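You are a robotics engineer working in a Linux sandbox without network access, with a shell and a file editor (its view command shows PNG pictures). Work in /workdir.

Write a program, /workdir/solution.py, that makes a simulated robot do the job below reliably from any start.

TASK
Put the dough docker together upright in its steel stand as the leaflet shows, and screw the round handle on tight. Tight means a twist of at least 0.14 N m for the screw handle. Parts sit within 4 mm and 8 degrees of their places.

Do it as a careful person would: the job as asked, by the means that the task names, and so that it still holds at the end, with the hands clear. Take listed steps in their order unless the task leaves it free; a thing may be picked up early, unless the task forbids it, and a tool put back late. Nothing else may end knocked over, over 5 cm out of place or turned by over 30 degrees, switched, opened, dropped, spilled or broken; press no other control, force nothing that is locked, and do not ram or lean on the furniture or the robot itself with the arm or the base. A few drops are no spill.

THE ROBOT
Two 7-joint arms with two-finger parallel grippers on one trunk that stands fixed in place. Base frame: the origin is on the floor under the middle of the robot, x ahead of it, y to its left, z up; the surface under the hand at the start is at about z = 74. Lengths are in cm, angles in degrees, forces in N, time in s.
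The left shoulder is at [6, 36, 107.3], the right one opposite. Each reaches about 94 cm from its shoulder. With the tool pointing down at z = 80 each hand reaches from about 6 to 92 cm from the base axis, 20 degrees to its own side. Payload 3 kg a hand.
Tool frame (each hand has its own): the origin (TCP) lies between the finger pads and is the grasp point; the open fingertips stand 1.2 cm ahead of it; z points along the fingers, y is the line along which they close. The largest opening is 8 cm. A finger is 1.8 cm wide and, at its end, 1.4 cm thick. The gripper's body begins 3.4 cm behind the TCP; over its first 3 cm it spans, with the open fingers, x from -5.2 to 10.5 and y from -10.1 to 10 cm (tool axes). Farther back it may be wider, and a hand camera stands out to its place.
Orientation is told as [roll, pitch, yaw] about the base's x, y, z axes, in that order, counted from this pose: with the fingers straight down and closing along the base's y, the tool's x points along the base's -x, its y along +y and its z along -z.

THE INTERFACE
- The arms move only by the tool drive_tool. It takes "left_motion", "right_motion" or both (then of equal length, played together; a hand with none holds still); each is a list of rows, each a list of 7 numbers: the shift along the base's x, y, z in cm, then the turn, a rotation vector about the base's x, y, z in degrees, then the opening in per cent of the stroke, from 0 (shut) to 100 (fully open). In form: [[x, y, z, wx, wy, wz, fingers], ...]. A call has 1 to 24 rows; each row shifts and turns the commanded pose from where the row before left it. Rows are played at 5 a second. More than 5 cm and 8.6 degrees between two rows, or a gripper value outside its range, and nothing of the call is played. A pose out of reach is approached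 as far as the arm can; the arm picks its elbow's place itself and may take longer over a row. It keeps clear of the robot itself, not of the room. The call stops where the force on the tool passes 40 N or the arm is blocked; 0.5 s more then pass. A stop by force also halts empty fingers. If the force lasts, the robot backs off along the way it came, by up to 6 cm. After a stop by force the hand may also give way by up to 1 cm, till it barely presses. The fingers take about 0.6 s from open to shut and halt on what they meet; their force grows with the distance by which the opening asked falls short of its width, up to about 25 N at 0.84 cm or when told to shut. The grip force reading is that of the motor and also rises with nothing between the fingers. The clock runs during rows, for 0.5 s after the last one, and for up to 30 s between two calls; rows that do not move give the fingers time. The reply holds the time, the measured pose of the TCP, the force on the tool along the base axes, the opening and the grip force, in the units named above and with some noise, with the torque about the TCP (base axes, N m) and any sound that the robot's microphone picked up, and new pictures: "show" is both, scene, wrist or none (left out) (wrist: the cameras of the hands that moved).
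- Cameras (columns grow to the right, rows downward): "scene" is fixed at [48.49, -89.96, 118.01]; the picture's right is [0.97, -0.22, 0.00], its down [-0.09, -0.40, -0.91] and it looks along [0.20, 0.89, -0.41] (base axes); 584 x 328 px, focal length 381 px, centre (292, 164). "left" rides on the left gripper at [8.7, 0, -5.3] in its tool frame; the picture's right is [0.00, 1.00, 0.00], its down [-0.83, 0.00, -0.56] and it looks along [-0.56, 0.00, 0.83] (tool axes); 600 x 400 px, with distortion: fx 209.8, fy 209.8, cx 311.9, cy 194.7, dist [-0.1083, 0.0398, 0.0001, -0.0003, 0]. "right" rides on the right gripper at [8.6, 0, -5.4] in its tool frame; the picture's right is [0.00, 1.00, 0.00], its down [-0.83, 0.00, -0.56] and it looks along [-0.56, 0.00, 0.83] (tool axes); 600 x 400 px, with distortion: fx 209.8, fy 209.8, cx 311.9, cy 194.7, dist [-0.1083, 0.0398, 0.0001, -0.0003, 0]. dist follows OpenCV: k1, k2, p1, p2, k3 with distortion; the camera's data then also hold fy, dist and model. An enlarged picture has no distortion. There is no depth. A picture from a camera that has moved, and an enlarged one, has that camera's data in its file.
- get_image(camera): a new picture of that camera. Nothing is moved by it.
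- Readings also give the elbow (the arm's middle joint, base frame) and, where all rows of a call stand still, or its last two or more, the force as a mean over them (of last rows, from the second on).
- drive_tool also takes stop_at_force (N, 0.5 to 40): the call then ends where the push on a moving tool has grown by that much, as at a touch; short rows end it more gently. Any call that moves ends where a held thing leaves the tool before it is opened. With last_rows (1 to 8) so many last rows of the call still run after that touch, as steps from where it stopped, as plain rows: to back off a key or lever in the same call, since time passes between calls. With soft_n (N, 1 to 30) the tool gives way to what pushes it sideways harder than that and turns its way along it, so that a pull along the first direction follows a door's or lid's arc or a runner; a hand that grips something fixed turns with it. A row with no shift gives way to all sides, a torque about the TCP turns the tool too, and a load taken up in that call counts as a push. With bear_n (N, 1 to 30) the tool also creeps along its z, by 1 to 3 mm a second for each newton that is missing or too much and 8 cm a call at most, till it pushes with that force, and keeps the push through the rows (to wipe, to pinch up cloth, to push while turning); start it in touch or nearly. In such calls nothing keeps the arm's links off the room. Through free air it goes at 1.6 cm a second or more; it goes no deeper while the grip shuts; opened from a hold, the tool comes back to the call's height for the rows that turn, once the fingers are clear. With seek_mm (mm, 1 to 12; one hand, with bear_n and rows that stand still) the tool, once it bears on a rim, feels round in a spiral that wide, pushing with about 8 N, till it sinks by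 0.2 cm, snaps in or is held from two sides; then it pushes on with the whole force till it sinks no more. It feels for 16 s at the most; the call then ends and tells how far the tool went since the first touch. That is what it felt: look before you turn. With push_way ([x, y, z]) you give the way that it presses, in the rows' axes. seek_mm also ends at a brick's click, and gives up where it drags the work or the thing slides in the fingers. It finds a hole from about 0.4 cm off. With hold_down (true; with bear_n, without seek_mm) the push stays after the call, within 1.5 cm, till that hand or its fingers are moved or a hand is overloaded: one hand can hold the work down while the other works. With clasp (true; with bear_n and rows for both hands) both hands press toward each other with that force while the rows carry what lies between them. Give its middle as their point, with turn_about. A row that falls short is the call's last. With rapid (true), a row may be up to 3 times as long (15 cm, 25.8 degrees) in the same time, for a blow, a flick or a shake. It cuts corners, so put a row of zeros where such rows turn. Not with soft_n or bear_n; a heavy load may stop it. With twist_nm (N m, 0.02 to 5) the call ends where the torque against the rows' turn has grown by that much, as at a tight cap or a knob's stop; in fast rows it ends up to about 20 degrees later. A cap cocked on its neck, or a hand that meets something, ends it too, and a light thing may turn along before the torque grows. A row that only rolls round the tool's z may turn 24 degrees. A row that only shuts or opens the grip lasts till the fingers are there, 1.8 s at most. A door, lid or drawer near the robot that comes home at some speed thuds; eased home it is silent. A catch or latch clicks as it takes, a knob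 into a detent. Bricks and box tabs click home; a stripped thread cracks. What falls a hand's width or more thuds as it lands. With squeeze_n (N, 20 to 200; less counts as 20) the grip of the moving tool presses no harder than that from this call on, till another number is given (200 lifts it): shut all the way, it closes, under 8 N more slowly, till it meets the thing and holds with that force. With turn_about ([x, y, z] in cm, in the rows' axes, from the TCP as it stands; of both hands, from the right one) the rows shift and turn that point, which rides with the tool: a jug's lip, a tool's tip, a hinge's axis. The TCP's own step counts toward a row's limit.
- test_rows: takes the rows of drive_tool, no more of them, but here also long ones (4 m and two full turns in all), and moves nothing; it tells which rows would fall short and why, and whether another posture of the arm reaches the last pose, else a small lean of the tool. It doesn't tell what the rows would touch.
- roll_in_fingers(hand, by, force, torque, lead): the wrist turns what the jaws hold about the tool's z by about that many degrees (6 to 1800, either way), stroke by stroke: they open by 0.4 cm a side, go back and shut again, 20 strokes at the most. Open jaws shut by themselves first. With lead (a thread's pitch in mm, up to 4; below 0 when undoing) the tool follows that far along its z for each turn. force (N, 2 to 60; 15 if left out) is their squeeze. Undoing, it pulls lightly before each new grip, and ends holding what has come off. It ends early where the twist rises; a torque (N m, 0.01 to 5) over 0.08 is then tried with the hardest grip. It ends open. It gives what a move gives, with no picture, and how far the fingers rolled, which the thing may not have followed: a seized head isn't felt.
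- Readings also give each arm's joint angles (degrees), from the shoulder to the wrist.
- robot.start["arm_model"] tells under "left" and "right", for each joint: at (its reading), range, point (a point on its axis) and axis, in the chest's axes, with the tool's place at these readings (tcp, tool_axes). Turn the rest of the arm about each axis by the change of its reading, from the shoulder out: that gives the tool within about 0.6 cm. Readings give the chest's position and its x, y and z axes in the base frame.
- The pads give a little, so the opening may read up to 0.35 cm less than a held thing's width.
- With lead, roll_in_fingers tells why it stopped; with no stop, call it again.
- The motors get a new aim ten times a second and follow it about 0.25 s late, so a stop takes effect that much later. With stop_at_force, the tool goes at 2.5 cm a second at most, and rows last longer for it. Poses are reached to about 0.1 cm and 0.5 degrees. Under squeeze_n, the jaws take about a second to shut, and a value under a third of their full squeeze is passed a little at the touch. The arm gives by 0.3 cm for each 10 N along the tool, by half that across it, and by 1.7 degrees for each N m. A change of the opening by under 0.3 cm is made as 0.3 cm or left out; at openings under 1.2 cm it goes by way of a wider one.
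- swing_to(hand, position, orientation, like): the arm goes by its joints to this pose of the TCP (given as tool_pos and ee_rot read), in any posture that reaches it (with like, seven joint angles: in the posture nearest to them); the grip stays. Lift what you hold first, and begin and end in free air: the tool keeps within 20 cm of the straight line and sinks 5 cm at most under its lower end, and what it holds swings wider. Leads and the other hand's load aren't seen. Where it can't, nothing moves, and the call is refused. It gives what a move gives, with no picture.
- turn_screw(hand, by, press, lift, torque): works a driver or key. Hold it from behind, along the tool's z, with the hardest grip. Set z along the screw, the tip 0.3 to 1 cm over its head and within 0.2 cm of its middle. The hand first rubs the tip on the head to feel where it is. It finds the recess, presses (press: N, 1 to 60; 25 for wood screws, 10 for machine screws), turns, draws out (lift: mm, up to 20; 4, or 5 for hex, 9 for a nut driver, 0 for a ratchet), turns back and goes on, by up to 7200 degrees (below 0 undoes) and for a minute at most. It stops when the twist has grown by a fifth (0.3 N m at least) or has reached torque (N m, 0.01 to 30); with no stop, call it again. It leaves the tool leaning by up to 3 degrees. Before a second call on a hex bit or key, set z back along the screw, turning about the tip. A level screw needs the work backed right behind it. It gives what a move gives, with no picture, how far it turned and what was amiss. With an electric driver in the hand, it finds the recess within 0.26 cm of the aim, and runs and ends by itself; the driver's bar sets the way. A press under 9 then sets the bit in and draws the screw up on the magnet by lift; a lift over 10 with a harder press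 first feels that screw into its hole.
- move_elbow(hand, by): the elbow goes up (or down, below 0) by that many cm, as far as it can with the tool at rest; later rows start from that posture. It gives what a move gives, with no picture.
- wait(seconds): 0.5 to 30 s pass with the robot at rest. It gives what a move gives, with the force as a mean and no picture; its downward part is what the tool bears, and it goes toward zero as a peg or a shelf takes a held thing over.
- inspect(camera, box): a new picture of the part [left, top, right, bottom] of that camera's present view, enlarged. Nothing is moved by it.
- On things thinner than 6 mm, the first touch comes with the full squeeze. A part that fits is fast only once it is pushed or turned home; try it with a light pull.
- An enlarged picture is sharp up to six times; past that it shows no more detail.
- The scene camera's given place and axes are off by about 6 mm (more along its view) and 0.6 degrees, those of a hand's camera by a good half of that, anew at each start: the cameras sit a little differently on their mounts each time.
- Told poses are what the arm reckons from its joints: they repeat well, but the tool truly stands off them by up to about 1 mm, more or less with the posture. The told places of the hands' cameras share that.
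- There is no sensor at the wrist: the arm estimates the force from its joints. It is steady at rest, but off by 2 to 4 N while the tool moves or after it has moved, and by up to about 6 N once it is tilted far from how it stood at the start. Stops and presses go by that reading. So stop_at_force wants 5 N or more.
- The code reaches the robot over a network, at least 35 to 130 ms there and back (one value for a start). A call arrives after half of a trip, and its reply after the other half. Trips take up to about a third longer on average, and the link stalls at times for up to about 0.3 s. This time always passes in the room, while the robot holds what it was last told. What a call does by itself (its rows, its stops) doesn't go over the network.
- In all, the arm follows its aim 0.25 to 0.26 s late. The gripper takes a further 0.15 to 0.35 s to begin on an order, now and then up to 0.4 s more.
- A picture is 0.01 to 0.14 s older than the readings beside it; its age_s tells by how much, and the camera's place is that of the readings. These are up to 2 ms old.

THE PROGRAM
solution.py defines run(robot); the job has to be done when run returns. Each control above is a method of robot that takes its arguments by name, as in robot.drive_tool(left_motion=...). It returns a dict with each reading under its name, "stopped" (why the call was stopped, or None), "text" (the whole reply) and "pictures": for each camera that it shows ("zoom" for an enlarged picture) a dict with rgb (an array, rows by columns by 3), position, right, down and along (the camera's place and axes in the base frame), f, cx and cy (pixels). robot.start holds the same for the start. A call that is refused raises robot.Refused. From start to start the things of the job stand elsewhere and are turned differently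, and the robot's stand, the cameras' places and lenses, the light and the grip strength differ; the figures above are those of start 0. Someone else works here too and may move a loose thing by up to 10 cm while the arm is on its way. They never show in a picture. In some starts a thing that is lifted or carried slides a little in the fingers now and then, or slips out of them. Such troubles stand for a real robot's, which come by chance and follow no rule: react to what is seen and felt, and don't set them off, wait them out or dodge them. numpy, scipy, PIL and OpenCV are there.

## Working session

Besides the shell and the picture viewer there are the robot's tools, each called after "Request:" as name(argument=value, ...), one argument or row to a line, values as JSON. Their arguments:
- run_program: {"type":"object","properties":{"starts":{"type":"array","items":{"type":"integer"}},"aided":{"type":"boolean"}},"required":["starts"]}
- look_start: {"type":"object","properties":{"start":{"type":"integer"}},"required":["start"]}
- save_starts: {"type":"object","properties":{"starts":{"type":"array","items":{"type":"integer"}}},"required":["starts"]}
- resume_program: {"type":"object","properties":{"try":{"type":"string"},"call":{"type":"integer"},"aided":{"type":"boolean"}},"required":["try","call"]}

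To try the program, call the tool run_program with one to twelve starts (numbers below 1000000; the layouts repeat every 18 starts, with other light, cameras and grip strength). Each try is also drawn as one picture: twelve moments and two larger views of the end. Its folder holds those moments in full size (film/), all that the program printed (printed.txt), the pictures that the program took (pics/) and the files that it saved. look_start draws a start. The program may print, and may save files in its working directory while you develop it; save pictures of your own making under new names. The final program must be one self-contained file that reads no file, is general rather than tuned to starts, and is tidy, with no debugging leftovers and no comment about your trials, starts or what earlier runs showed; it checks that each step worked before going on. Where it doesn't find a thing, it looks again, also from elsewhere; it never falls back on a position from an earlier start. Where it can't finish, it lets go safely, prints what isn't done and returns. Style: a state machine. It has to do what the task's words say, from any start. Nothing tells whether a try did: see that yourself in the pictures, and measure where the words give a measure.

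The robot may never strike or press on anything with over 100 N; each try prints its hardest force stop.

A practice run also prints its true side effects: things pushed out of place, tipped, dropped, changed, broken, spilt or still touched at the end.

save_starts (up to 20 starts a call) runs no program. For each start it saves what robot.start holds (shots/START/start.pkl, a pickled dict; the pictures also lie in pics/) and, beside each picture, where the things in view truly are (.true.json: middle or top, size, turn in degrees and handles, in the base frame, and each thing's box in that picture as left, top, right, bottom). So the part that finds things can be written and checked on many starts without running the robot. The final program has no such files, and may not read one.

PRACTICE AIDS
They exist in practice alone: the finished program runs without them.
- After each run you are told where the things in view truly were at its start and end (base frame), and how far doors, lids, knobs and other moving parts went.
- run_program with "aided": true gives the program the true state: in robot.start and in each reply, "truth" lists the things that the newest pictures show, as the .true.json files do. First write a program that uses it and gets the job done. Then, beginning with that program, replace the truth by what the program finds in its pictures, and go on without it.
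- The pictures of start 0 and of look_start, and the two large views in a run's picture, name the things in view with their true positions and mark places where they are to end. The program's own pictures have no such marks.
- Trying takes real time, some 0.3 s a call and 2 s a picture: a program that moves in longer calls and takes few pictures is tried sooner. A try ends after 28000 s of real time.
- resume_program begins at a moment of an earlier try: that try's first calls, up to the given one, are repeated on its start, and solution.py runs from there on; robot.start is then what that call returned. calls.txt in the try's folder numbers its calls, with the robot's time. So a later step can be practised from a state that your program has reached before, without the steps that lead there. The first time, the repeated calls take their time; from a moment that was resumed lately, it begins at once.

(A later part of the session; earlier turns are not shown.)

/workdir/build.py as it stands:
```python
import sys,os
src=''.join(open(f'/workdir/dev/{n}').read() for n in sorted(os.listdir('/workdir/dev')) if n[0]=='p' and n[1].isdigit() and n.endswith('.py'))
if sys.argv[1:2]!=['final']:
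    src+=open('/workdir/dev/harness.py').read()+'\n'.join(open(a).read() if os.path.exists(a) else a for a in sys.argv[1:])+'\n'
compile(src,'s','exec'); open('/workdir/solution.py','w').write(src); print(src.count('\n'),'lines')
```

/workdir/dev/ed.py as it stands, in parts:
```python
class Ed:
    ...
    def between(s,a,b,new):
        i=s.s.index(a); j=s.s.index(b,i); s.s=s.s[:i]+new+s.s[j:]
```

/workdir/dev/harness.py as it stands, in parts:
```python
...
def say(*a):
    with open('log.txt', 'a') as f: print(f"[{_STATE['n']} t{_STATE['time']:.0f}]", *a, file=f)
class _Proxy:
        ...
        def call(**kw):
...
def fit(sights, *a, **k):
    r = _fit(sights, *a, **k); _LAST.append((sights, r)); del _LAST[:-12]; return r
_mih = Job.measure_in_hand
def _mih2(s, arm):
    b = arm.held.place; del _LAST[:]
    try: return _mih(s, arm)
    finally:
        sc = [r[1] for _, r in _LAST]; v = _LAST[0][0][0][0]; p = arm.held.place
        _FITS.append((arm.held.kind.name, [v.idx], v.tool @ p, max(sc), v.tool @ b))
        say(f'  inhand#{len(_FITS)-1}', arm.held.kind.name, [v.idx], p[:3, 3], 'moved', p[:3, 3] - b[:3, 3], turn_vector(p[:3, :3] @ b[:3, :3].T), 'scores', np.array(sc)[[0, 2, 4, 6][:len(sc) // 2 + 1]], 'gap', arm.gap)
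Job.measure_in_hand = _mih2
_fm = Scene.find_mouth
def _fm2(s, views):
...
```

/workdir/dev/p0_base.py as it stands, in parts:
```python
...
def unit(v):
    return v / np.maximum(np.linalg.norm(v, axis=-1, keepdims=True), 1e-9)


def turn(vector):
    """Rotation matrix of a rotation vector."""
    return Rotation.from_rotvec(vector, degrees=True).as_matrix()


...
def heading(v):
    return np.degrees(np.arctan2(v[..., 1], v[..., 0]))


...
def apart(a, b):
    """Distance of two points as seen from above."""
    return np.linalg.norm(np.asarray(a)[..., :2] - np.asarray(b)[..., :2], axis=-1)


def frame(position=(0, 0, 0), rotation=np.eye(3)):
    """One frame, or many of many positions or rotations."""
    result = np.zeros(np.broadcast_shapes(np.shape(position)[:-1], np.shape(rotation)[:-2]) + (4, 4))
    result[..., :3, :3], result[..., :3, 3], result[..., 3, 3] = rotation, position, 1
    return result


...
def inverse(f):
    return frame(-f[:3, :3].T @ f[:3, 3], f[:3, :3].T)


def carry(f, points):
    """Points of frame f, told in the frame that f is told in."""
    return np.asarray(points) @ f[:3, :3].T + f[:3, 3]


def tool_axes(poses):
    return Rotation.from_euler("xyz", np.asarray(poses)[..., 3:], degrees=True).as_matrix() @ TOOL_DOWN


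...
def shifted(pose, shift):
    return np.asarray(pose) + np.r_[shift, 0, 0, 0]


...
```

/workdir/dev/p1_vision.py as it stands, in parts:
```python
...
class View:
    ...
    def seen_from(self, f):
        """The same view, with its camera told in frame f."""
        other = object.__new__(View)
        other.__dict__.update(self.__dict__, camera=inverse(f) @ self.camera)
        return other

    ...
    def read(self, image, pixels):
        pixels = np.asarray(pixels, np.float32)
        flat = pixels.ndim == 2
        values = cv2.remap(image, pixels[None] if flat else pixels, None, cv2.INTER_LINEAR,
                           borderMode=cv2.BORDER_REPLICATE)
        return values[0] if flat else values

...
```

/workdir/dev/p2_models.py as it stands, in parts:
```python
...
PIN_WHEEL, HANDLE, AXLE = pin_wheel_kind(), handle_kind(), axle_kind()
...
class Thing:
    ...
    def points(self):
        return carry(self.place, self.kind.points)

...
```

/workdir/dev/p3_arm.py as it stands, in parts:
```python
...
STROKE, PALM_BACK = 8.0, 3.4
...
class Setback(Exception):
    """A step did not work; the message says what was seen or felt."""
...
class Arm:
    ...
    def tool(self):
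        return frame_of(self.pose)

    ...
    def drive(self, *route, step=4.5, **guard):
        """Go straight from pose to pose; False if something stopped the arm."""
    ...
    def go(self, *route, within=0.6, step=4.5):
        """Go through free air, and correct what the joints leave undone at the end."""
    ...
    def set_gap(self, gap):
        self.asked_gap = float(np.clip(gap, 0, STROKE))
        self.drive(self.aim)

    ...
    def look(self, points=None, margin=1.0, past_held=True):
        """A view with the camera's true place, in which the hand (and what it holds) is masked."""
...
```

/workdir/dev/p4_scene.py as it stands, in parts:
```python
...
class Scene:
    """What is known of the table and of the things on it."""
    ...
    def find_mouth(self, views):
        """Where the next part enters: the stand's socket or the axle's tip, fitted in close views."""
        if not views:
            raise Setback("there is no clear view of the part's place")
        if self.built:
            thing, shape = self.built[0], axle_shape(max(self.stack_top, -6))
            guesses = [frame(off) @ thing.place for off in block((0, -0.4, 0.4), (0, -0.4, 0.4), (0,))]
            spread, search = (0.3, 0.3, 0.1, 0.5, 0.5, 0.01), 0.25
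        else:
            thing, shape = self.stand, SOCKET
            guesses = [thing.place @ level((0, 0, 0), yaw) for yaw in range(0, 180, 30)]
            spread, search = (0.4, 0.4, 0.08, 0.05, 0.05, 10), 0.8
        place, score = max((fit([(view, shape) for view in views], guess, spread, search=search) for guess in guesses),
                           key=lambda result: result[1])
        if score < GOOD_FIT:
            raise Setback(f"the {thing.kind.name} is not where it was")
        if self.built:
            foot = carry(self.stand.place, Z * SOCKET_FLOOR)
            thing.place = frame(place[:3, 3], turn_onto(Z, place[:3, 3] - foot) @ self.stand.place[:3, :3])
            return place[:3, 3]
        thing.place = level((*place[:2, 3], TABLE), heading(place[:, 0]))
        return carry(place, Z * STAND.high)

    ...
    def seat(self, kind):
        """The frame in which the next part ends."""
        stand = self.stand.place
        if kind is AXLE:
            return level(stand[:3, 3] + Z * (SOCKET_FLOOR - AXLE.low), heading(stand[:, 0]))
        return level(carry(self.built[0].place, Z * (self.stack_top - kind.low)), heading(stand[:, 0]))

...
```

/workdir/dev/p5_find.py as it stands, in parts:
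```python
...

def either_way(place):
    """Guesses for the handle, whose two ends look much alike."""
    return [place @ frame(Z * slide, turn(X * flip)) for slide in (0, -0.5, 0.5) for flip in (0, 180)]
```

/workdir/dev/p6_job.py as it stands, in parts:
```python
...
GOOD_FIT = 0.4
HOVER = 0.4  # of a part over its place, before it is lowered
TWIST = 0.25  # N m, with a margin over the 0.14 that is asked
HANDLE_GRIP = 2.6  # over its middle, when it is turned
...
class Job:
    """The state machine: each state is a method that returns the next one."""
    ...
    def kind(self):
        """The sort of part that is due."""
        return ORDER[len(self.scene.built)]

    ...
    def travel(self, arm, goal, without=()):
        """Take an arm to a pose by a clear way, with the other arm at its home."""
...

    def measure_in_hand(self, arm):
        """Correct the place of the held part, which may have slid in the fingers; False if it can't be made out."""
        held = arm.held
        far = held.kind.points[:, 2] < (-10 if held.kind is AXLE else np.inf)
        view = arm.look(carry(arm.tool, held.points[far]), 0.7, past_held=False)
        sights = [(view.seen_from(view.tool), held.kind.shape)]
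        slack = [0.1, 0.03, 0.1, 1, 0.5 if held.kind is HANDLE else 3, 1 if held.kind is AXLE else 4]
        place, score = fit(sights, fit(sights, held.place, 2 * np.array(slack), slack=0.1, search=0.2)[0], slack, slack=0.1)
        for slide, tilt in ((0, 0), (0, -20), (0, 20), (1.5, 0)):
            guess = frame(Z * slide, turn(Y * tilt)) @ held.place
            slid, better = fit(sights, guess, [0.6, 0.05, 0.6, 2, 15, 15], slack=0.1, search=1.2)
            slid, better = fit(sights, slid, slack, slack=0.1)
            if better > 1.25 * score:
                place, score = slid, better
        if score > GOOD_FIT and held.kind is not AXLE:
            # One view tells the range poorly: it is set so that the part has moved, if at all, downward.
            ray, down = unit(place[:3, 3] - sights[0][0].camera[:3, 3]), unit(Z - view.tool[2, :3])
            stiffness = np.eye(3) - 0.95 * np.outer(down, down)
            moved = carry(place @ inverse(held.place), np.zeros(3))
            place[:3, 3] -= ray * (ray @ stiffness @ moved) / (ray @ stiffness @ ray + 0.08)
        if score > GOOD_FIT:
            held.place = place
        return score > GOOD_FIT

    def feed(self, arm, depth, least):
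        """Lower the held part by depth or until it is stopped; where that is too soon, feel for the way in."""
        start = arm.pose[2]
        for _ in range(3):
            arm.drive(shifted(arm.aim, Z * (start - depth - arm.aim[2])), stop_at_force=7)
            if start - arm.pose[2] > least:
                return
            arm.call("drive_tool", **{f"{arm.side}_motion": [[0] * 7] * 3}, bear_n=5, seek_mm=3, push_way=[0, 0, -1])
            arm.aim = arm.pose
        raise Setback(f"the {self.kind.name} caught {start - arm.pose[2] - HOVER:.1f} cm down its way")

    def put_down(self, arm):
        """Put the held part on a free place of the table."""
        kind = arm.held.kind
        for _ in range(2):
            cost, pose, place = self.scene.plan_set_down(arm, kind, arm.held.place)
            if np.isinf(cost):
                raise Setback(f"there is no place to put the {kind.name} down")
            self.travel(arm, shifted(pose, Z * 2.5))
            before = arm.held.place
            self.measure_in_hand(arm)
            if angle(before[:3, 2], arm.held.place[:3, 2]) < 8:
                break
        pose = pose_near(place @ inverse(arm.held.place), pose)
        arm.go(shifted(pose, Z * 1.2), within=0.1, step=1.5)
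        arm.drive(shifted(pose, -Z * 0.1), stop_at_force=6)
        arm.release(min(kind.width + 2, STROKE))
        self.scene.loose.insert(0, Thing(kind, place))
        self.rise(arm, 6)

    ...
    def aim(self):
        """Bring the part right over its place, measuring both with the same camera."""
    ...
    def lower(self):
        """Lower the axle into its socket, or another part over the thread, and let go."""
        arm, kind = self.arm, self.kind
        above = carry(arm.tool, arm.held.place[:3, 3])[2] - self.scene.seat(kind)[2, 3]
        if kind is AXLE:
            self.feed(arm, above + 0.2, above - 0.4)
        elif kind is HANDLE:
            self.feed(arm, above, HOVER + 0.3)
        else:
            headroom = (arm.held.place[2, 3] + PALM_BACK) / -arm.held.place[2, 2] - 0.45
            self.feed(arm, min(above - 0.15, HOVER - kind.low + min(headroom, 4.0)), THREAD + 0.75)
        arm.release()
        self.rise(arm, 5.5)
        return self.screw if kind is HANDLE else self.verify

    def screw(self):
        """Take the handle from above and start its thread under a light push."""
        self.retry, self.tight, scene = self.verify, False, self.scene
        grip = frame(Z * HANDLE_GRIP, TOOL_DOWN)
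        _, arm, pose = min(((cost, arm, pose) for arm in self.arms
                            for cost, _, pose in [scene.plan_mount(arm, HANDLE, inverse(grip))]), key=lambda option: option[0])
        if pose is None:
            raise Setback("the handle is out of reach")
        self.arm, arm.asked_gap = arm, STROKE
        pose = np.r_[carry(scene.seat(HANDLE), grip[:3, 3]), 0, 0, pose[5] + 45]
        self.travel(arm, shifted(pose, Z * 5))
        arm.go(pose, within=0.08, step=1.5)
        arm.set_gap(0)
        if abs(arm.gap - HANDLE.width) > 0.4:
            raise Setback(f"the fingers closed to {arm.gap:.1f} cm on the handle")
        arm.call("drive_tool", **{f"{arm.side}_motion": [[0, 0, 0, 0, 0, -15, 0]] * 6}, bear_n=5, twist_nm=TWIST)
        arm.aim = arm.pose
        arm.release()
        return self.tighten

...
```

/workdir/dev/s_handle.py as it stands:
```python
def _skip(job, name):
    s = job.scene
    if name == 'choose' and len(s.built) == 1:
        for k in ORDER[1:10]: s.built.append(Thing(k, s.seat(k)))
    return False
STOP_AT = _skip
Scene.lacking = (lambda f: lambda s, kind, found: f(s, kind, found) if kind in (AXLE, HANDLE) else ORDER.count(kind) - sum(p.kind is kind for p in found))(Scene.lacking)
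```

```bash
cd /workdir && cp -r dev dev_bak_1600 && cat > /tmp/e.py <<'EOF'
exec(open('/workdir/dev/ed.py').read())
with Ed('p6_job.py') as e:
    e('''TWIST = 0.25''','''PROBES = [(0, 0), (0.16, 0), (-0.16, 0), (0.08, 0.14), (-0.08, -0.14), (-0.08, 0.14), (0.08, -0.14), (0.32, 0), (-0.32, 0)]
TWIST = 0.25''')
    e.between('''    def measure_in_hand(self, arm):''','''    def put_down(self, arm):''','''    def measure_in_hand(self, arm):
        """Correct the place of the held part, which may have slid in the fingers; False if it can't be made out."""
        held = arm.held
        far = held.kind.points[:, 2] < (-10 if held.kind is AXLE else np.inf)
        for _ in range(3):
            view = arm.look(carry(arm.tool, held.points[far]), 0.7, past_held=False)
            place, score = fit_held(held, view.seen_from(view.tool))
            if score < GOOD_FIT:
                return False
            moved, held.place = np.linalg.norm(place[:3, 3] - held.place[:3, 3]), place
            if moved < 0.7:
                break
        return True

    def probe(self, arm, start, offset, depth):
        """Lower the held part from a little off the start, by depth or until it is stopped; gives how far it sank."""
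        across = tool_axes(start)[:, 1]
        over = shifted(start, np.dot(offset, [np.cross(across, Z), across]))
        if not np.allclose(arm.aim, over):
            arm.go(shifted(arm.aim, Z * (over[2] - arm.aim[2])), over, within=0.04, step=1.2)
        arm.drive(shifted(over, -Z * depth), stop_at_force=7)
        return start[2] - arm.pose[2]

    def enter(self, arm, start, depth, least):
        """Probe round the start until the held part no longer lands on the rim; gives how far it sank."""
        for offset in PROBES:
            if (sunk := self.probe(arm, start, offset, depth)) > least:
                return sunk
        raise Setback(f"the {self.kind.name} does not find its way in")

    def feed(self, arm, depth, least):
        """Lower the held part by depth or until it is stopped; where that is too soon, feel for the way on."""
        start = arm.aim
        self.enter(arm, start, depth, HOVER + 0.3)
        for _ in range(2):
            if start[2] - arm.pose[2] < least:
                arm.call("drive_tool", **{f"{arm.side}_motion": [[0] * 7] * 3}, bear_n=5, seek_mm=3, push_way=[0, 0, -1])
                arm.aim = arm.pose
        if start[2] - arm.pose[2] < least:
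            raise Setback(f"the {self.kind.name} caught {start[2] - arm.pose[2] - HOVER:.1f} cm down its way")

''')
    e('''            self.feed(arm, above, HOVER + 0.3)
''','''            # Beside its bore the handle lands on the tip; over the thread it sinks half a centimetre farther.
            start = arm.aim
            on_tip = max(self.probe(arm, start, (0, 0.75), above), HOVER - 0.2)
            if self.enter(arm, start, above, on_tip + 0.28) > on_tip + 0.9:
                raise Setback("the handle did not meet the thread")
''')
    e.between('''        self.retry, self.tight, scene = self.verify, False, self.scene''','''        arm.go(pose, within=0.08, step=1.5)
        arm.set_gap(0)
        if abs(arm.gap - HANDLE''','''        grip = carry(self.scene.seat(HANDLE), Z * HANDLE_GRIP)
        self.arm = arm = min(self.arms, key=lambda arm: apart(arm.shoulder, grip))
        self.retry, self.tight, arm.asked_gap = self.verify, False, STROKE
        pose = np.r_[grip, 0, 0, heading(grip - arm.shoulder) + 45]
        self.travel(arm, shifted(pose, Z * 4.5))
''')
with Ed('p5_find.py') as e:
    e('''def either_way(place):''','''def fit_held(part, view):
    """Fit a part in the fingers, in a view that is told in the tool's frame: (frame, score)."""
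    sights = [(view, part.kind.shape)]
    spread = np.array([0.1, 0.03, 0.1, 1, 0.5 if part.kind is HANDLE else 3, 4 if part.kind is PIN_WHEEL else 1])
    place, score = fit(sights, fit(sights, part.place, 2 * spread, slack=0.1, search=0.2)[0], spread, slack=0.1)
    for slide, tilt in ((0, 0), (0, -20), (0, 20), (1.5, 0), (3, 0)):
        guess = frame(Z * slide, turn(Y * tilt)) @ part.place
        slid, better = fit(sights, guess, [0.6, 0.05, 0.6, 2, 15, 15], slack=0.1, search=1.2)
        slid, better = fit(sights, slid, spread, slack=0.1)
        if better > 1.25 * score:
            place, score = slid, better
    if part.kind is not AXLE:
        # One view tells the range poorly: it is set so that the part has moved, if at all, downward.
        ray, down = unit(place[:3, 3] - view.camera[:3, 3]), unit(Z - view.tool[2, :3])
        stiffness = np.eye(3) - 0.95 * np.outer(down, down)
        moved = carry(place @ inverse(part.place), np.zeros(3))
        place[:3, 3] -= ray * (ray @ stiffness @ moved) / (ray @ stiffness @ ray + 0.08)
    return place, score


def either_way(place):''')
with Ed('p4_scene.py') as e:
    e('''        if score < GOOD_FIT:
            raise Setback(f"the {thing.kind.name} is not where it was")''','''        if score < 0.75 * GOOD_FIT:
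            raise Setback(f"the {thing.kind.name} is not where it was")''')
EOF
python3 /tmp/e.py && cat dev/ed.py && cat dev/t16.py; grep -n "mouth#" runs/02[01]*/log.txt | awk '{print $NF}' | sort | head -20 | tr '\n' ' '
```

```text
class Ed:
    def __init__(s,p): s.p='/workdir/dev/'+p; s.s=open(s.p).read()
    def __enter__(s): return s
    def __exit__(s,t,*a):
        if t is None: open(s.p,'w').write(s.s)
    def __call__(s,a,b):
        assert s.s.count(a)==1,(s.s.count(a),a)
        s.s=s.s.replace(a,b)
    def between(s,a,b,new):
        i=s.s.index(a); j=s.s.index(b,i); s.s=s.s[:i]+new+s.s[j:]
# in-hand estimates against the truth
exec(open('/workdir/dev/rv.py').read().split("if __name__")[0])
import glob
NM={'axle':'docker axle','handle':'screw handle'}
rows={}
for run in sorted(sum((glob.glob(f'/workdir/runs/{a}*') for a in sys.argv[1:]),[])):
    R=rec(run)
    for n,f in enumerate(R['fits']):
        if len(f)<5: continue
        name,(i,),place,score,before=f; T=[t for t in R['rec'][i][2].get('truth',[]) if t['name']==NM.get(name,name)]
        off=Z*-9.8*(name=='axle'); mid=carry(place,off)
        if not T: continue
        t=min(T,key=lambda t:np.linalg.norm(np.subtract(t['centre'],mid))); tool=R['views'][i]['tool']; tau=angle(-tool[:3,2],place[:3,2])
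        e=(mid-t['centre']); e0=carry(before,off)-t['centre']
        rows.setdefault(name,[]).append(np.r_[e@tool[:3,:3],e0@tool[:3,:3]])
        if np.abs(e).max()>.22: print(run[-11:],n,name,f'tau {tau:.0f} score {score:.2f} held',carry(inverse(tool),place[:3,3]).round(2),'err',(e@tool[:3,:3]).round(2),'prior err',(e0@tool[:3,:3]).round(2),'tilt',t['tilt'],round(angle(place[:3,2],Z)))
for k,v in rows.items(): v=np.array(v); print(k,len(v),'median',np.median(v,0).round(2),'std',v.std(0).round(2))
0.45 0.45 0.48 0.48 0.51 0.51 0.51 0.52 0.52 0.52 0.52 0.53 0.53 0.54 0.54 0.55 0.55 0.55 0.56 0.57 
```

```bash
cd /workdir && cat > /tmp/e.py <<'EOF'
exec(open('/workdir/dev/ed.py').read())
with Ed('p6_job.py') as e:
    e.between('''        self.enter(arm, start, depth, HOVER + 0.3)''','''    def put_down(self, arm):''','''        sunk = self.enter(arm, start, depth, HOVER + 0.3)
        for _ in range(2):
            if sunk < least:
                arm.call("drive_tool", **{f"{arm.side}_motion": [[0] * 7] * 3}, bear_n=5, seek_mm=3, push_way=[0, 0, -1])
                arm.aim = arm.pose
                arm.drive(shifted(arm.aim, Z * (start[2] - depth - arm.aim[2])), stop_at_force=7)
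                sunk = start[2] - arm.pose[2]
        if sunk < least:
            raise Setback(f"the {self.kind.name} caught {sunk - HOVER:.1f} cm down its way")

''')
with Ed('harness.py') as e:
    e('''_fm = Scene.find_mouth''','''_pr = Job.probe
def _pr2(s, arm, start, offset, depth):
    r = _pr(s, arm, start, offset, depth); say('  probe', arm.held.kind.name, offset, f'sunk {r:.2f} of {depth:.2f}'); return r
Job.probe = _pr2
_fm = Scene.find_mouth''')
    e("del _LAST[:-12]","del _LAST[:-40]")
    e("v = _LAST[0][0][0][0]","v = _LAST[-1][0][0][0]")
    e("np.array(sc)[[0, 2, 4, 6][:len(sc) // 2 + 1]]","np.array(sc)[1::2]")
EOF
python3 /tmp/e.py && cat >> dev/s_handle.py <<'EOF'
_v = Job.verify
def _stop_after_screw(job, name):
    _skip(job, name)
    return name == 'tighten' and QUICK
QUICK = False
STOP_AT = _stop_after_screw
EOF
python3 build.py dev/s_handle.py "QUICK=True"
```

```text
1883 lines
```

Request:
run_program(
  starts=[54,55,57,56,59,60,61,63,65,69],
  aided=true,
)

```text
start 54: the program ran to its end; ended at 218 s after 181 calls; force stops 0; side effects: none; picture: runs/023_start54/film.png
truly, at the start (base frame, cm): docker axle middle [76.4, -27.0, 85.0], turned -92.0 degrees; guide wheel middle [57.4, -31.9, 75.6], turned 12.0 degrees; pin wheel middle [78.4, 15.0, 75.9], turned 12.0 degrees; spacer middle [77.9, -31.2, 75.7], turned 56.0 degrees; pin wheel middle [53.1, 22.6, 74.7], turned 158.0 degrees; spacer middle [77.2, -39.8, 75.7], turned 6.0 degrees; pin wheel middle [68.9, 12.9, 75.9], turned 16.0 degrees; spacer middle [80.9, -24.3, 75.7], turned 114.0 degrees; pin wheel middle [68.5, 22.2, 75.9], turned 51.0 degrees; guide wheel middle [48.5, -40.6, 74.5], turned -44.0 degrees; screw handle middle [63.0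, -16.6, 75.2], turned -116.0 degrees; docker stand middle [69.5, -8.5, 76.6], turned -90.0 degrees; axle board middle [69.2, -32.2, 76.1], turned -92.0 degrees; pin wheel board middle [68.5, 15.5, 75.0], turned -90.0 degrees; docker leaflet middle [95.6, -8.2, 87.3], turned -89.0 degrees
truly, at the end (base frame, cm): docker axle middle [69.5, -8.5, 84.8], turned -91.0 degrees; guide wheel middle [57.4, -31.9, 75.6], turned 12.0 degrees; pin wheel middle [78.4, 15.0, 75.9], turned 12.0 degrees; spacer middle [77.9, -31.2, 75.7], turned 56.0 degrees; pin wheel middle [53.1, 22.6, 74.7], turned 158.0 degrees; spacer middle [77.2, -39.8, 75.7], turned 6.0 degrees; pin wheel middle [68.9, 12.9, 75.9], turned 16.0 degrees; spacer middle [80.9, -24.3, 75.7], turned 114.0 degrees; pin wheel middle [68.5, 22.2, 75.9], turned 51.0 degrees; guide wheel middle [48.5, -40.6, 74.5], turned -44.0 degrees; screw handle middle [69.5, -8.5, 97.6], turned -12.0 degrees; docker stand middle [69.5, -8.5, 76.6], turned -90.0 degrees; docker leaflet middle [95.6, -8.2, 87.3], turned -89.0 degrees; axle board middle [69.2, -32.2, 76.1], turned -92.0 degrees; pin wheel board middle [68.5, 15.5, 75.0], turned -90.0 degrees; sprinkles middle [48.5, 69.5, 77.3], turned 0.0 degrees
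Step 1: the axle is in place.
Setback: the handle slipped out of the fingers.

start 55: the program ran to its end; ended at 179 s after 147 calls; force stops 0; side effects: none; picture: runs/023_start55/film.png
truly, at the start (base frame, cm): docker axle middle [70.5, -22.0, 85.0], turned -90.0 degrees; guide wheel middle [53.4, -24.1, 75.7], turned 81.0 degrees; pin wheel middle [58.8, 10.9, 75.9], turned -139.0 degrees; spacer middle [61.2, -16.8, 75.2], turned -36.0 degrees; pin wheel middle [48.3, 26.1, 74.7], turned 23.0 degrees; spacer middle [61.7, -38.2, 75.1], turned -164.0 degrees; pin wheel middle [68.3, 10.7, 75.9], turned 136.0 degrees; spacer middle [77.9, -33.9, 74.5], turned 56.0 degrees; pin wheel middle [64.1, 23.8, 75.9], turned 146.0 degrees; guide wheel middle [55.1, -36.3, 75.7], turned 104.0 degrees; screw handle middle [64.8, -29.5, 76.4], turned -74.0 degrees; pin wheel board middle [62.7, 19.8, 75.0], turned -90.0 degrees; axle board middle [63.5, -27.5, 76.1], turned -90.0 degrees; docker stand middle [64.5, -3.5, 76.6], turned -90.0 degrees
truly, at the end (base frame, cm): docker axle middle [64.5, -3.5, 84.8], turned -93.0 degrees; guide wheel middle [53.4, -24.1, 75.7], turned 81.0 degrees; pin wheel middle [58.8, 10.9, 75.9], turned -139.0 degrees; spacer middle [61.2, -16.8, 75.2], turned -36.0 degrees; pin wheel middle [48.3, 26.1, 74.7], turned 23.0 degrees; spacer middle [61.7, -38.2, 75.1], turned -164.0 degrees; pin wheel middle [68.3, 10.7, 75.9], turned 136.0 degrees; spacer middle [77.9, -33.9, 74.5], turned 56.0 degrees; pin wheel middle [64.1, 23.8, 75.9], turned 146.0 degrees; guide wheel middle [55.1, -36.3, 75.7], turned 104.0 degrees; screw handle middle [64.5, -3.5, 97.6], turned 28.0 degrees; docker stand middle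 [64.5, -3.5, 76.6], turned -90.0 degrees; docker leaflet middle [90.9, -8.2, 87.3], turned -91.0 degrees; pin wheel board middle [62.7, 19.8, 75.0], turned -90.0 degrees; axle board middle [63.5, -27.5, 76.1], turned -90.0 degrees
Step 1: the axle is in place.

start 57: the program ran to its end; ended at 187 s after 144 calls; force stops 0; side effects: none; picture: runs/023_start57/film.png
truly, at the start (base frame, cm): docker axle middle [75.9, -28.3, 85.0], turned -92.0 degrees; guide wheel middle [79.3, -42.0, 75.7], turned 152.0 degrees; pin wheel middle [65.0, 10.2, 75.9], turned -43.0 degrees; spacer middle [64.4, -34.2, 75.7], turned -101.0 degrees; pin wheel middle [64.8, 30.7, 74.7], turned -124.0 degrees; spacer middle [80.0, -25.6, 75.7], turned 25.0 degrees; pin wheel middle [79.1, 11.5, 75.4], turned -161.0 degrees; spacer middle [71.3, -38.7, 75.7], turned -56.0 degrees; pin wheel middle [71.3, 21.7, 75.9], turned -89.0 degrees; guide wheel middle [59.5, -39.8, 75.7], turned -165.0 degrees; screw handle middle [71.1, -33.2, 76.4], turned 111.0 degrees; pin wheel board middle [67.4, 17.1, 75.0], turned -89.0 degrees; docker stand middle [69.5, -8.5, 76.6], turned -90.0 degrees; axle board middle [68.8, -33.6, 76.1], turned -92.0 degrees
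truly, at the end (base frame, cm): docker axle middle [69.5, -8.5, 84.8], turned -93.0 degrees; guide wheel middle [79.3, -42.0, 75.7], turned 152.0 degrees; pin wheel middle [65.0, 10.2, 75.9], turned -43.0 degrees; spacer middle [64.4, -34.2, 75.7], turned -101.0 degrees; pin wheel middle [64.8, 30.7, 74.7], turned -124.0 degrees; spacer middle [80.0, -25.6, 75.7], turned 25.0 degrees; pin wheel middle [79.1, 11.5, 75.4], turned -161.0 degrees; spacer middle [71.3, -38.7, 75.7], turned -56.0 degrees; pin wheel middle [71.3, 21.7, 75.9], turned -89.0 degrees; guide wheel middle [59.5, -39.8, 75.7], turned -165.0 degrees; screw handle middle [69.5, -8.5, 97.6], turned 170.0 degrees; docker stand middle [69.5, -8.5, 76.6], turned -90.0 degrees; docker leaflet middle [95.3, -11.2, 87.3], turned -93.0 degrees; axle board middle [68.8, -33.6, 76.1], turned -92.0 degrees; pin wheel board middle [67.4, 17.1, 75.0], turned -89.0 degrees; sprinkles middle [48.5, 69.5, 77.3], turned 0.0 degrees
Step 1: the axle is in place.

start 56: the program ran to its end; ended at 185 s after 152 calls; force stops 0; side effects: none; picture: runs/023_start56/film.png
truly, at the start (base frame, cm): docker axle middle [70.4, -16.5, 85.0], turned -89.0 degrees; guide wheel middle [56.7, -11.9, 75.6], turned 81.0 degrees; pin wheel middle [61.4, 17.1, 75.9], turned 155.0 degrees; spacer middle [50.3, -17.8, 75.0], turned 74.0 degrees; pin wheel middle [55.0, 35.0, 75.7], turned -117.0 degrees; spacer middle [63.6, -24.1, 75.7], turned 166.0 degrees; pin wheel middle [72.4, 22.1, 75.9], turned -49.0 degrees; spacer middle [74.0, -13.1, 75.7], turned 5.0 degrees; pin wheel middle [70.5, 30.9, 75.9], turned 10.0 degrees; guide wheel middle [51.8, -27.7, 75.7], turned 26.0 degrees; screw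 handle middle [72.3, -21.4, 76.4], turned 119.0 degrees; pin wheel board middle [62.9, 25.2, 75.0], turned -84.0 degrees; docker stand middle [64.5, 1.5, 76.6], turned -90.0 degrees; axle board middle [63.5, -22.1, 76.1], turned -89.0 degrees; docker leaflet middle [90.6, -0.6, 87.3], turned -89.0 degrees
truly, at the end (base frame, cm): docker axle middle [64.5, 1.5, 84.8], turned -93.0 degrees; guide wheel middle [56.7, -11.9, 75.6], turned 81.0 degrees; pin wheel middle [61.4, 17.1, 75.9], turned 155.0 degrees; spacer middle [50.3, -17.8, 75.0], turned 74.0 degrees; pin wheel middle [55.0, 35.0, 75.7], turned -117.0 degrees; spacer middle [63.6, -24.1, 75.7], turned 166.0 degrees; pin wheel middle [72.4, 22.1, 75.9], turned -49.0 degrees; spacer middle [74.0, -13.1, 75.7], turned 5.0 degrees; pin wheel middle [70.5, 30.9, 75.9], turned 10.0 degrees; guide wheel middle [51.8, -27.7, 75.7], turned 26.0 degrees; screw handle middle [64.5, 1.5, 97.6], turned -133.0 degrees; docker stand middle [64.5, 1.5, 76.6], turned -90.0 degrees; docker leaflet middle [90.6, -0.6, 87.3], turned -89.0 degrees; axle board middle [63.5, -22.1, 76.1], turned -89.0 degrees; pin wheel board middle [62.9, 25.2, 75.0], turned -84.0 degrees
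Step 1: the axle is in place.

start 59: the program ran to its end; ended at 177 s after 146 calls; force stops 0; side effects: none; picture: runs/023_start59/film.png
truly, at the start (base frame, cm): docker axle middle [70.5, -27.0, 85.0], turned -90.0 degrees; guide wheel middle [51.4, -24.8, 75.5], turned -121.0 degrees; pin wheel middle [56.7, 5.7, 75.9], turned 8.0 degrees; spacer middle [63.0, -38.7, 75.7], turned -70.0 degrees; pin wheel middle [47.7, 18.2, 74.7], turned 66.0 degrees; spacer middle [67.4, -42.0, 75.7], turned 51.0 degrees; pin wheel middle [73.0, 10.0, 75.9], turned -180.0 degrees; spacer middle [74.7, -37.3, 75.7], turned -151.0 degrees; pin wheel middle [66.8, 23.0, 75.9], turned -54.0 degrees; guide wheel middle [52.6, -34.7, 75.7], turned 115.0 degrees; screw handle middle [54.9, -49.7, 75.2], turned -131.0 degrees; axle board middle [63.5, -32.5, 76.1], turned -90.0 degrees; pin wheel board middle [63.5, 15.5, 75.0], turned -90.0 degrees; docker stand middle [64.5, -8.5, 76.6], turned -90.0 degrees
truly, at the end (base frame, cm): docker axle middle [64.5, -8.5, 84.8], turned -93.0 degrees; guide wheel middle [51.4, -24.8, 75.5], turned -121.0 degrees; pin wheel middle [56.7, 5.7, 75.9], turned 8.0 degrees; spacer middle [63.0, -38.7, 75.7], turned -70.0 degrees; pin wheel middle [47.7, 18.2, 74.7], turned 66.0 degrees; spacer middle [67.4, -42.0, 75.7], turned 51.0 degrees; pin wheel middle [73.0, 10.0, 75.9], turned -180.0 degrees; spacer middle [74.7, -37.3, 75.7], turned -151.0 degrees; pin wheel middle [66.8, 23.0, 75.9], turned -54.0 degrees; guide wheel middle [52.6, -34.7, 75.7], turned 115.0 degrees; screw handle middle [64.5, -8.5, 97.6], turned -135.0 degrees; docker stand middle [64.5, -8.5, 76.6], turned -90.0 degrees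; docker leaflet middle [90.2, -6.5, 87.3], turned -91.0 degrees; axle board middle [63.5, -32.5, 76.1], turned -90.0 degrees; pin wheel board middle [63.5, 15.5, 75.0], turned -90.0 degrees; sprinkles middle [43.5, 69.5, 77.3], turned 0.0 degrees
Step 1: the axle is in place.

start 60: the program ran to its end; ended at 440 s after 357 calls; force stops 0; side effects: none; picture: runs/023_start60/film.png
truly, at the start (base frame, cm): docker axle middle [75.0, -22.4, 85.0], turned -88.0 degrees; guide wheel middle [56.9, -23.0, 75.7], turned -13.0 degrees; pin wheel middle [66.4, 13.3, 75.9], turned 100.0 degrees; spacer middle [64.3, -26.0, 75.7], turned 150.0 degrees; pin wheel middle [63.8, 33.0, 75.0], turned -51.0 degrees; spacer middle [81.0, -21.1, 74.5], turned 81.0 degrees; pin wheel middle [76.8, 16.8, 75.9], turned 176.0 degrees; spacer middle [80.6, -25.3, 74.5], turned 29.0 degrees; pin wheel middle [78.0, 29.0, 75.9], turned -47.0 degrees; guide wheel middle [61.3, -36.2, 75.7], turned -139.0 degrees; screw handle middle [76.2, -36.7, 76.4], turned 116.0 degrees; pin wheel board middle [69.1, 21.6, 75.0], turned -85.0 degrees; docker stand middle [69.5, -3.5, 76.6], turned -90.0 degrees; axle board middle [68.1, -28.1, 76.1], turned -88.0 degrees
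truly, at the end (base frame, cm): docker axle middle [69.5, -3.4, 84.8], turned -91.0 degrees; guide wheel middle [56.9, -23.0, 75.7], turned -13.0 degrees; pin wheel middle [66.4, 13.3, 75.9], turned 100.0 degrees; spacer middle [64.3, -26.0, 75.7], turned 150.0 degrees; pin wheel middle [63.8, 33.0, 75.0], turned -51.0 degrees; spacer middle [81.0, -21.1, 74.5], turned 81.0 degrees; pin wheel middle [76.8, 16.8, 75.9], turned 176.0 degrees; pin wheel middle [78.0, 29.0, 75.9], turned -47.0 degrees; guide wheel middle [61.3, -36.2, 75.7], turned -139.0 degrees; axle board middle [68.1, -28.1, 76.1], turned -88.0 degrees; pin wheel board middle [69.1, 21.6, 75.0], turned -85.0 degrees
Step 1: the axle is in place.
Setback: the handle slipped out of the fingers.
Setback: not in sight: handle.
Setback: no handle is in sight and within reach.
Setback: no handle is in sight and within reach.
Setback: no handle is in sight and within reach.
Setback: no handle is in sight and within reach.
Setback: no handle is in sight and within reach.
Setback: no handle is in sight and within reach.
Setback: no handle is in sight and within reach.
Setback: no handle is in sight and within reach.
Not done: handle.

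start 61: the program ran to its end; ended at 184 s after 146 calls; force stops 0; side effects: none; picture: runs/023_start61/film.png
truly, at the start (base frame, cm): docker axle middle [75.5, -22.0, 85.0], turned -90.0 degrees; guide wheel middle [80.1, -37.7, 75.5], turned 84.0 degrees; pin wheel middle [60.6, 13.0, 75.9], turned -94.0 degrees; spacer middle [61.1, -26.8, 75.7], turned -106.0 degrees; pin wheel middle [58.8, 31.7, 75.4], turned -86.0 degrees; spacer middle [55.9, -29.0, 75.0], turned 159.0 degrees; pin wheel middle [77.9, 9.3, 75.4], turned -34.0 degrees; spacer middle [79.6, -20.8, 75.7], turned 176.0 degrees; pin wheel middle [74.2, 27.4, 75.9], turned -19.0 degrees; guide wheel middle [61.8, -34.4, 75.7], turned 8.0 degrees; screw handle middle [67.6, -29.2, 76.4], turned -70.0 degrees; pin wheel board middle [68.5, 20.5, 75.0], turned -90.0 degrees
truly, at the end (base frame, cm): docker axle middle [69.5, -3.5, 84.8], turned -93.0 degrees; guide wheel middle [80.1, -37.7, 75.5], turned 84.0 degrees; pin wheel middle [60.6, 13.0, 75.9], turned -94.0 degrees; spacer middle [61.1, -26.8, 75.7], turned -106.0 degrees; pin wheel middle [58.8, 31.7, 75.4], turned -86.0 degrees; spacer middle [55.9, -29.0, 75.0], turned 159.0 degrees; pin wheel middle [77.9, 9.3, 75.4], turned -34.0 degrees; spacer middle [79.6, -20.8, 75.7], turned 176.0 degrees; pin wheel middle [74.2, 27.4, 75.9], turned -19.0 degrees; guide wheel middle [61.8, -34.4, 75.7], turned 8.0 degrees; screw handle middle [69.5, -3.5, 97.6], turned -134.0 degrees; docker stand middle [69.5, -3.5, 76.6], turned -90.0 degrees; docker leaflet middle [95.2, -4.9, 87.3], turned -91.0 degrees; axle board middle [68.5, -27.5, 76.1], turned -90.0 degrees; pin wheel board middle [68.5, 20.5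, 75.0], turned -90.0 degrees
Step 1: the axle is in place.

start 63: the program ran to its end; ended at 185 s after 139 calls; force stops 0; side effects: none; picture: runs/023_start63/film.png
truly, at the start (base frame, cm): docker axle middle [75.1, -22.6, 85.0], turned -91.0 degrees; guide wheel middle [57.6, -24.7, 75.7], turned -110.0 degrees; pin wheel middle [60.2, 14.4, 75.9], turned -67.0 degrees; spacer middle [64.0, -28.0, 75.7], turned -24.0 degrees; pin wheel middle [63.8, 28.1, 75.9], turned -69.0 degrees; spacer middle [70.7, -35.7, 75.7], turned -108.0 degrees; pin wheel middle [72.3, 10.3, 75.1], turned -100.0 degrees; spacer middle [75.4, -16.9, 74.5], turned -148.0 degrees; pin wheel middle [79.8, 31.7, 75.1], turned -89.0 degrees; guide wheel middle [61.0, -36.3, 75.7], turned 149.0 degrees; screw handle middle [78.1, -31.3, 76.4], turned -107.0 degrees; pin wheel board middle [69.1, 21.5, 75.0], turned -81.0 degrees; axle board middle [68.0, -28.0, 76.1], turned -91.0 degrees; docker stand middle [69.5, -3.5, 76.6], turned -90.0 degrees; docker leaflet middle [95.0, -1.8, 87.3], turned -92.0 degrees
truly, at the end (base frame, cm): docker axle middle [69.5, -3.5, 84.8], turned -87.0 degrees; guide wheel middle [57.6, -24.7, 75.7], turned -110.0 degrees; pin wheel middle [60.2, 14.4, 75.9], turned -67.0 degrees; spacer middle [64.0, -28.0, 75.7], turned -24.0 degrees; pin wheel middle [63.8, 28.1, 75.9], turned -69.0 degrees; spacer middle [70.7, -35.7, 75.7], turned -108.0 degrees; pin wheel middle [72.3, 10.3, 75.1], turned -100.0 degrees; spacer middle [75.4, -16.9, 74.5], turned -148.0 degrees; pin wheel middle [79.8, 31.7, 75.1], turned -89.0 degrees; guide wheel middle [61.0, -36.3, 75.7], turned 149.0 degrees; screw handle middle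 [69.5, -3.5, 97.6], turned -85.0 degrees; docker stand middle [69.5, -3.5, 76.6], turned -90.0 degrees; docker leaflet middle [95.0, -1.8, 87.3], turned -92.0 degrees; axle board middle [68.0, -28.0, 76.1], turned -91.0 degrees; pin wheel board middle [69.1, 21.5, 75.0], turned -81.0 degrees
Step 1: the axle is in place.

start 65: the program ran to its end; ended at 177 s after 147 calls; force stops 0; side effects: none; picture: runs/023_start65/film.png
truly, at the start (base frame, cm): docker axle middle [75.5, -22.0, 85.0], turned -90.0 degrees; guide wheel middle [78.2, -34.7, 75.7], turned -43.0 degrees; pin wheel middle [71.2, 30.1, 75.9], turned 141.0 degrees; spacer middle [83.3, -20.9, 74.5], turned -115.0 degrees; pin wheel middle [51.2, 19.4, 74.7], turned 156.0 degrees; spacer middle [75.2, -27.1, 75.7], turned 13.0 degrees; pin wheel middle [71.3, 10.0, 75.5], turned 39.0 degrees; spacer middle [70.6, -18.1, 75.7], turned 16.0 degrees; pin wheel middle [80.3, 28.8, 75.5], turned 9.0 degrees; guide wheel middle [56.6, -34.8, 75.6], turned 17.0 degrees; screw handle middle [70.1, -46.3, 75.2], turned -87.0 degrees; pin wheel board middle [69.4, 20.9, 75.0], turned -85.0 degrees; axle board middle [68.5, -27.5, 76.1], turned -90.0 degrees; docker stand middle [69.5, -3.5, 76.6], turned -90.0 degrees
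truly, at the end (base frame, cm): docker axle middle [69.5, -3.5, 84.8], turned -90.0 degrees; guide wheel middle [78.2, -34.7, 75.7], turned -43.0 degrees; pin wheel middle [71.2, 30.1, 75.9], turned 141.0 degrees; spacer middle [83.3, -20.9, 74.5], turned -115.0 degrees; pin wheel middle [51.2, 19.4, 74.7], turned 156.0 degrees; spacer middle [75.2, -27.1, 75.7], turned 13.0 degrees; pin wheel middle [71.3, 10.0, 75.5], turned 39.0 degrees; spacer middle [70.6, -18.1, 75.7], turned 16.0 degrees; pin wheel middle [80.3, 28.8, 75.5], turned 9.0 degrees; guide wheel middle [56.6, -34.8, 75.6], turned 17.0 degrees; screw handle middle [69.5, -3.5, 97.6], turned -58.0 degrees; docker stand middle [69.5, -3.5, 76.6], turned -90.0 degrees; docker leaflet middle [94.9, -0.9, 87.3], turned -92.0 degrees; axle board middle [68.5, -27.5, 76.1], turned -90.0 degrees; pin wheel board middle [69.4, 20.9, 75.0], turned -85.0 degrees
Step 1: the axle is in place.

start 69: the program ran to its end; ended at 655 s after 513 calls; force stops 0; side effects: none; picture: runs/023_start69/film.png
truly, at the start (base frame, cm): docker axle middle [70.5, -22.0, 85.0], turned -90.0 degrees; guide wheel middle [51.6, -19.1, 75.6], turned 50.0 degrees; pin wheel middle [59.6, 11.0, 75.9], turned -128.0 degrees; spacer middle [69.1, -34.9, 75.7], turned 78.0 degrees; pin wheel middle [48.3, 24.5, 74.7], turned 17.0 degrees; spacer middle [73.2, -39.0, 75.0], turned -3.0 degrees; pin wheel middle [73.6, 9.8, 75.6], turned -158.0 degrees; spacer middle [67.9, -26.5, 75.7], turned -101.0 degrees; pin wheel middle [71.0, 24.0, 75.9], turned -123.0 degrees; guide wheel middle [52.5, -33.7, 75.7], turned 45.0 degrees; screw handle middle [68.5, -12.0, 75.2], turned -91.0 degrees; pin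 wheel board middle [63.5, 20.5, 75.0], turned -90.0 degrees; axle board middle [63.5, -27.5, 76.1], turned -90.0 degrees; docker stand middle [64.5, -3.5, 76.6], turned -90.0 degrees; docker leaflet middle [89.9, -5.4, 87.3], turned -87.0 degrees
truly, at the end (base frame, cm): docker axle middle [67.2, -15.9, 83.8], turned -84.0 degrees; guide wheel middle [51.6, -19.1, 75.6], turned 50.0 degrees; pin wheel middle [59.6, 11.0, 75.9], turned -128.0 degrees; spacer middle [69.1, -34.9, 75.7], turned 78.0 degrees; pin wheel middle [48.3, 24.5, 74.7], turned 17.0 degrees; spacer middle [73.2, -39.0, 75.0], turned -3.0 degrees; pin wheel middle [73.6, 9.8, 75.6], turned -158.0 degrees; spacer middle [67.9, -26.5, 75.7], turned -101.0 degrees; pin wheel middle [71.0, 24.0, 75.9], turned -123.0 degrees; guide wheel middle [52.5, -33.7, 75.7], turned 45.0 degrees; screw handle middle [68.5, -12.0, 75.2], turned -91.0 degrees; axle board middle [63.5, -27.5, 76.1], turned -90.0 degrees; pin wheel board middle [63.5, 20.5, 75.0], turned -90.0 degrees
Setback: the axle slipped out of the fingers.
Setback: the fingers closed to 0.0 cm on the axle.
Setback: the axle is not where it was.
Setback: no axle is in sight and within reach.
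Setback: the fingers closed to 0.0 cm on the axle.
Setback: no axle is in sight and within reach.
Setback: the fingers closed to 0.0 cm on the axle.
Setback: the axle is not where it was.
Setback: no axle is in sight and within reach.
Setback: no axle is in sight and within reach.
Not done: axle, guide wheel, pin wheel, spacer, pin wheel, spacer, pin wheel, spacer, pin wheel, guide wheel, handle.
```

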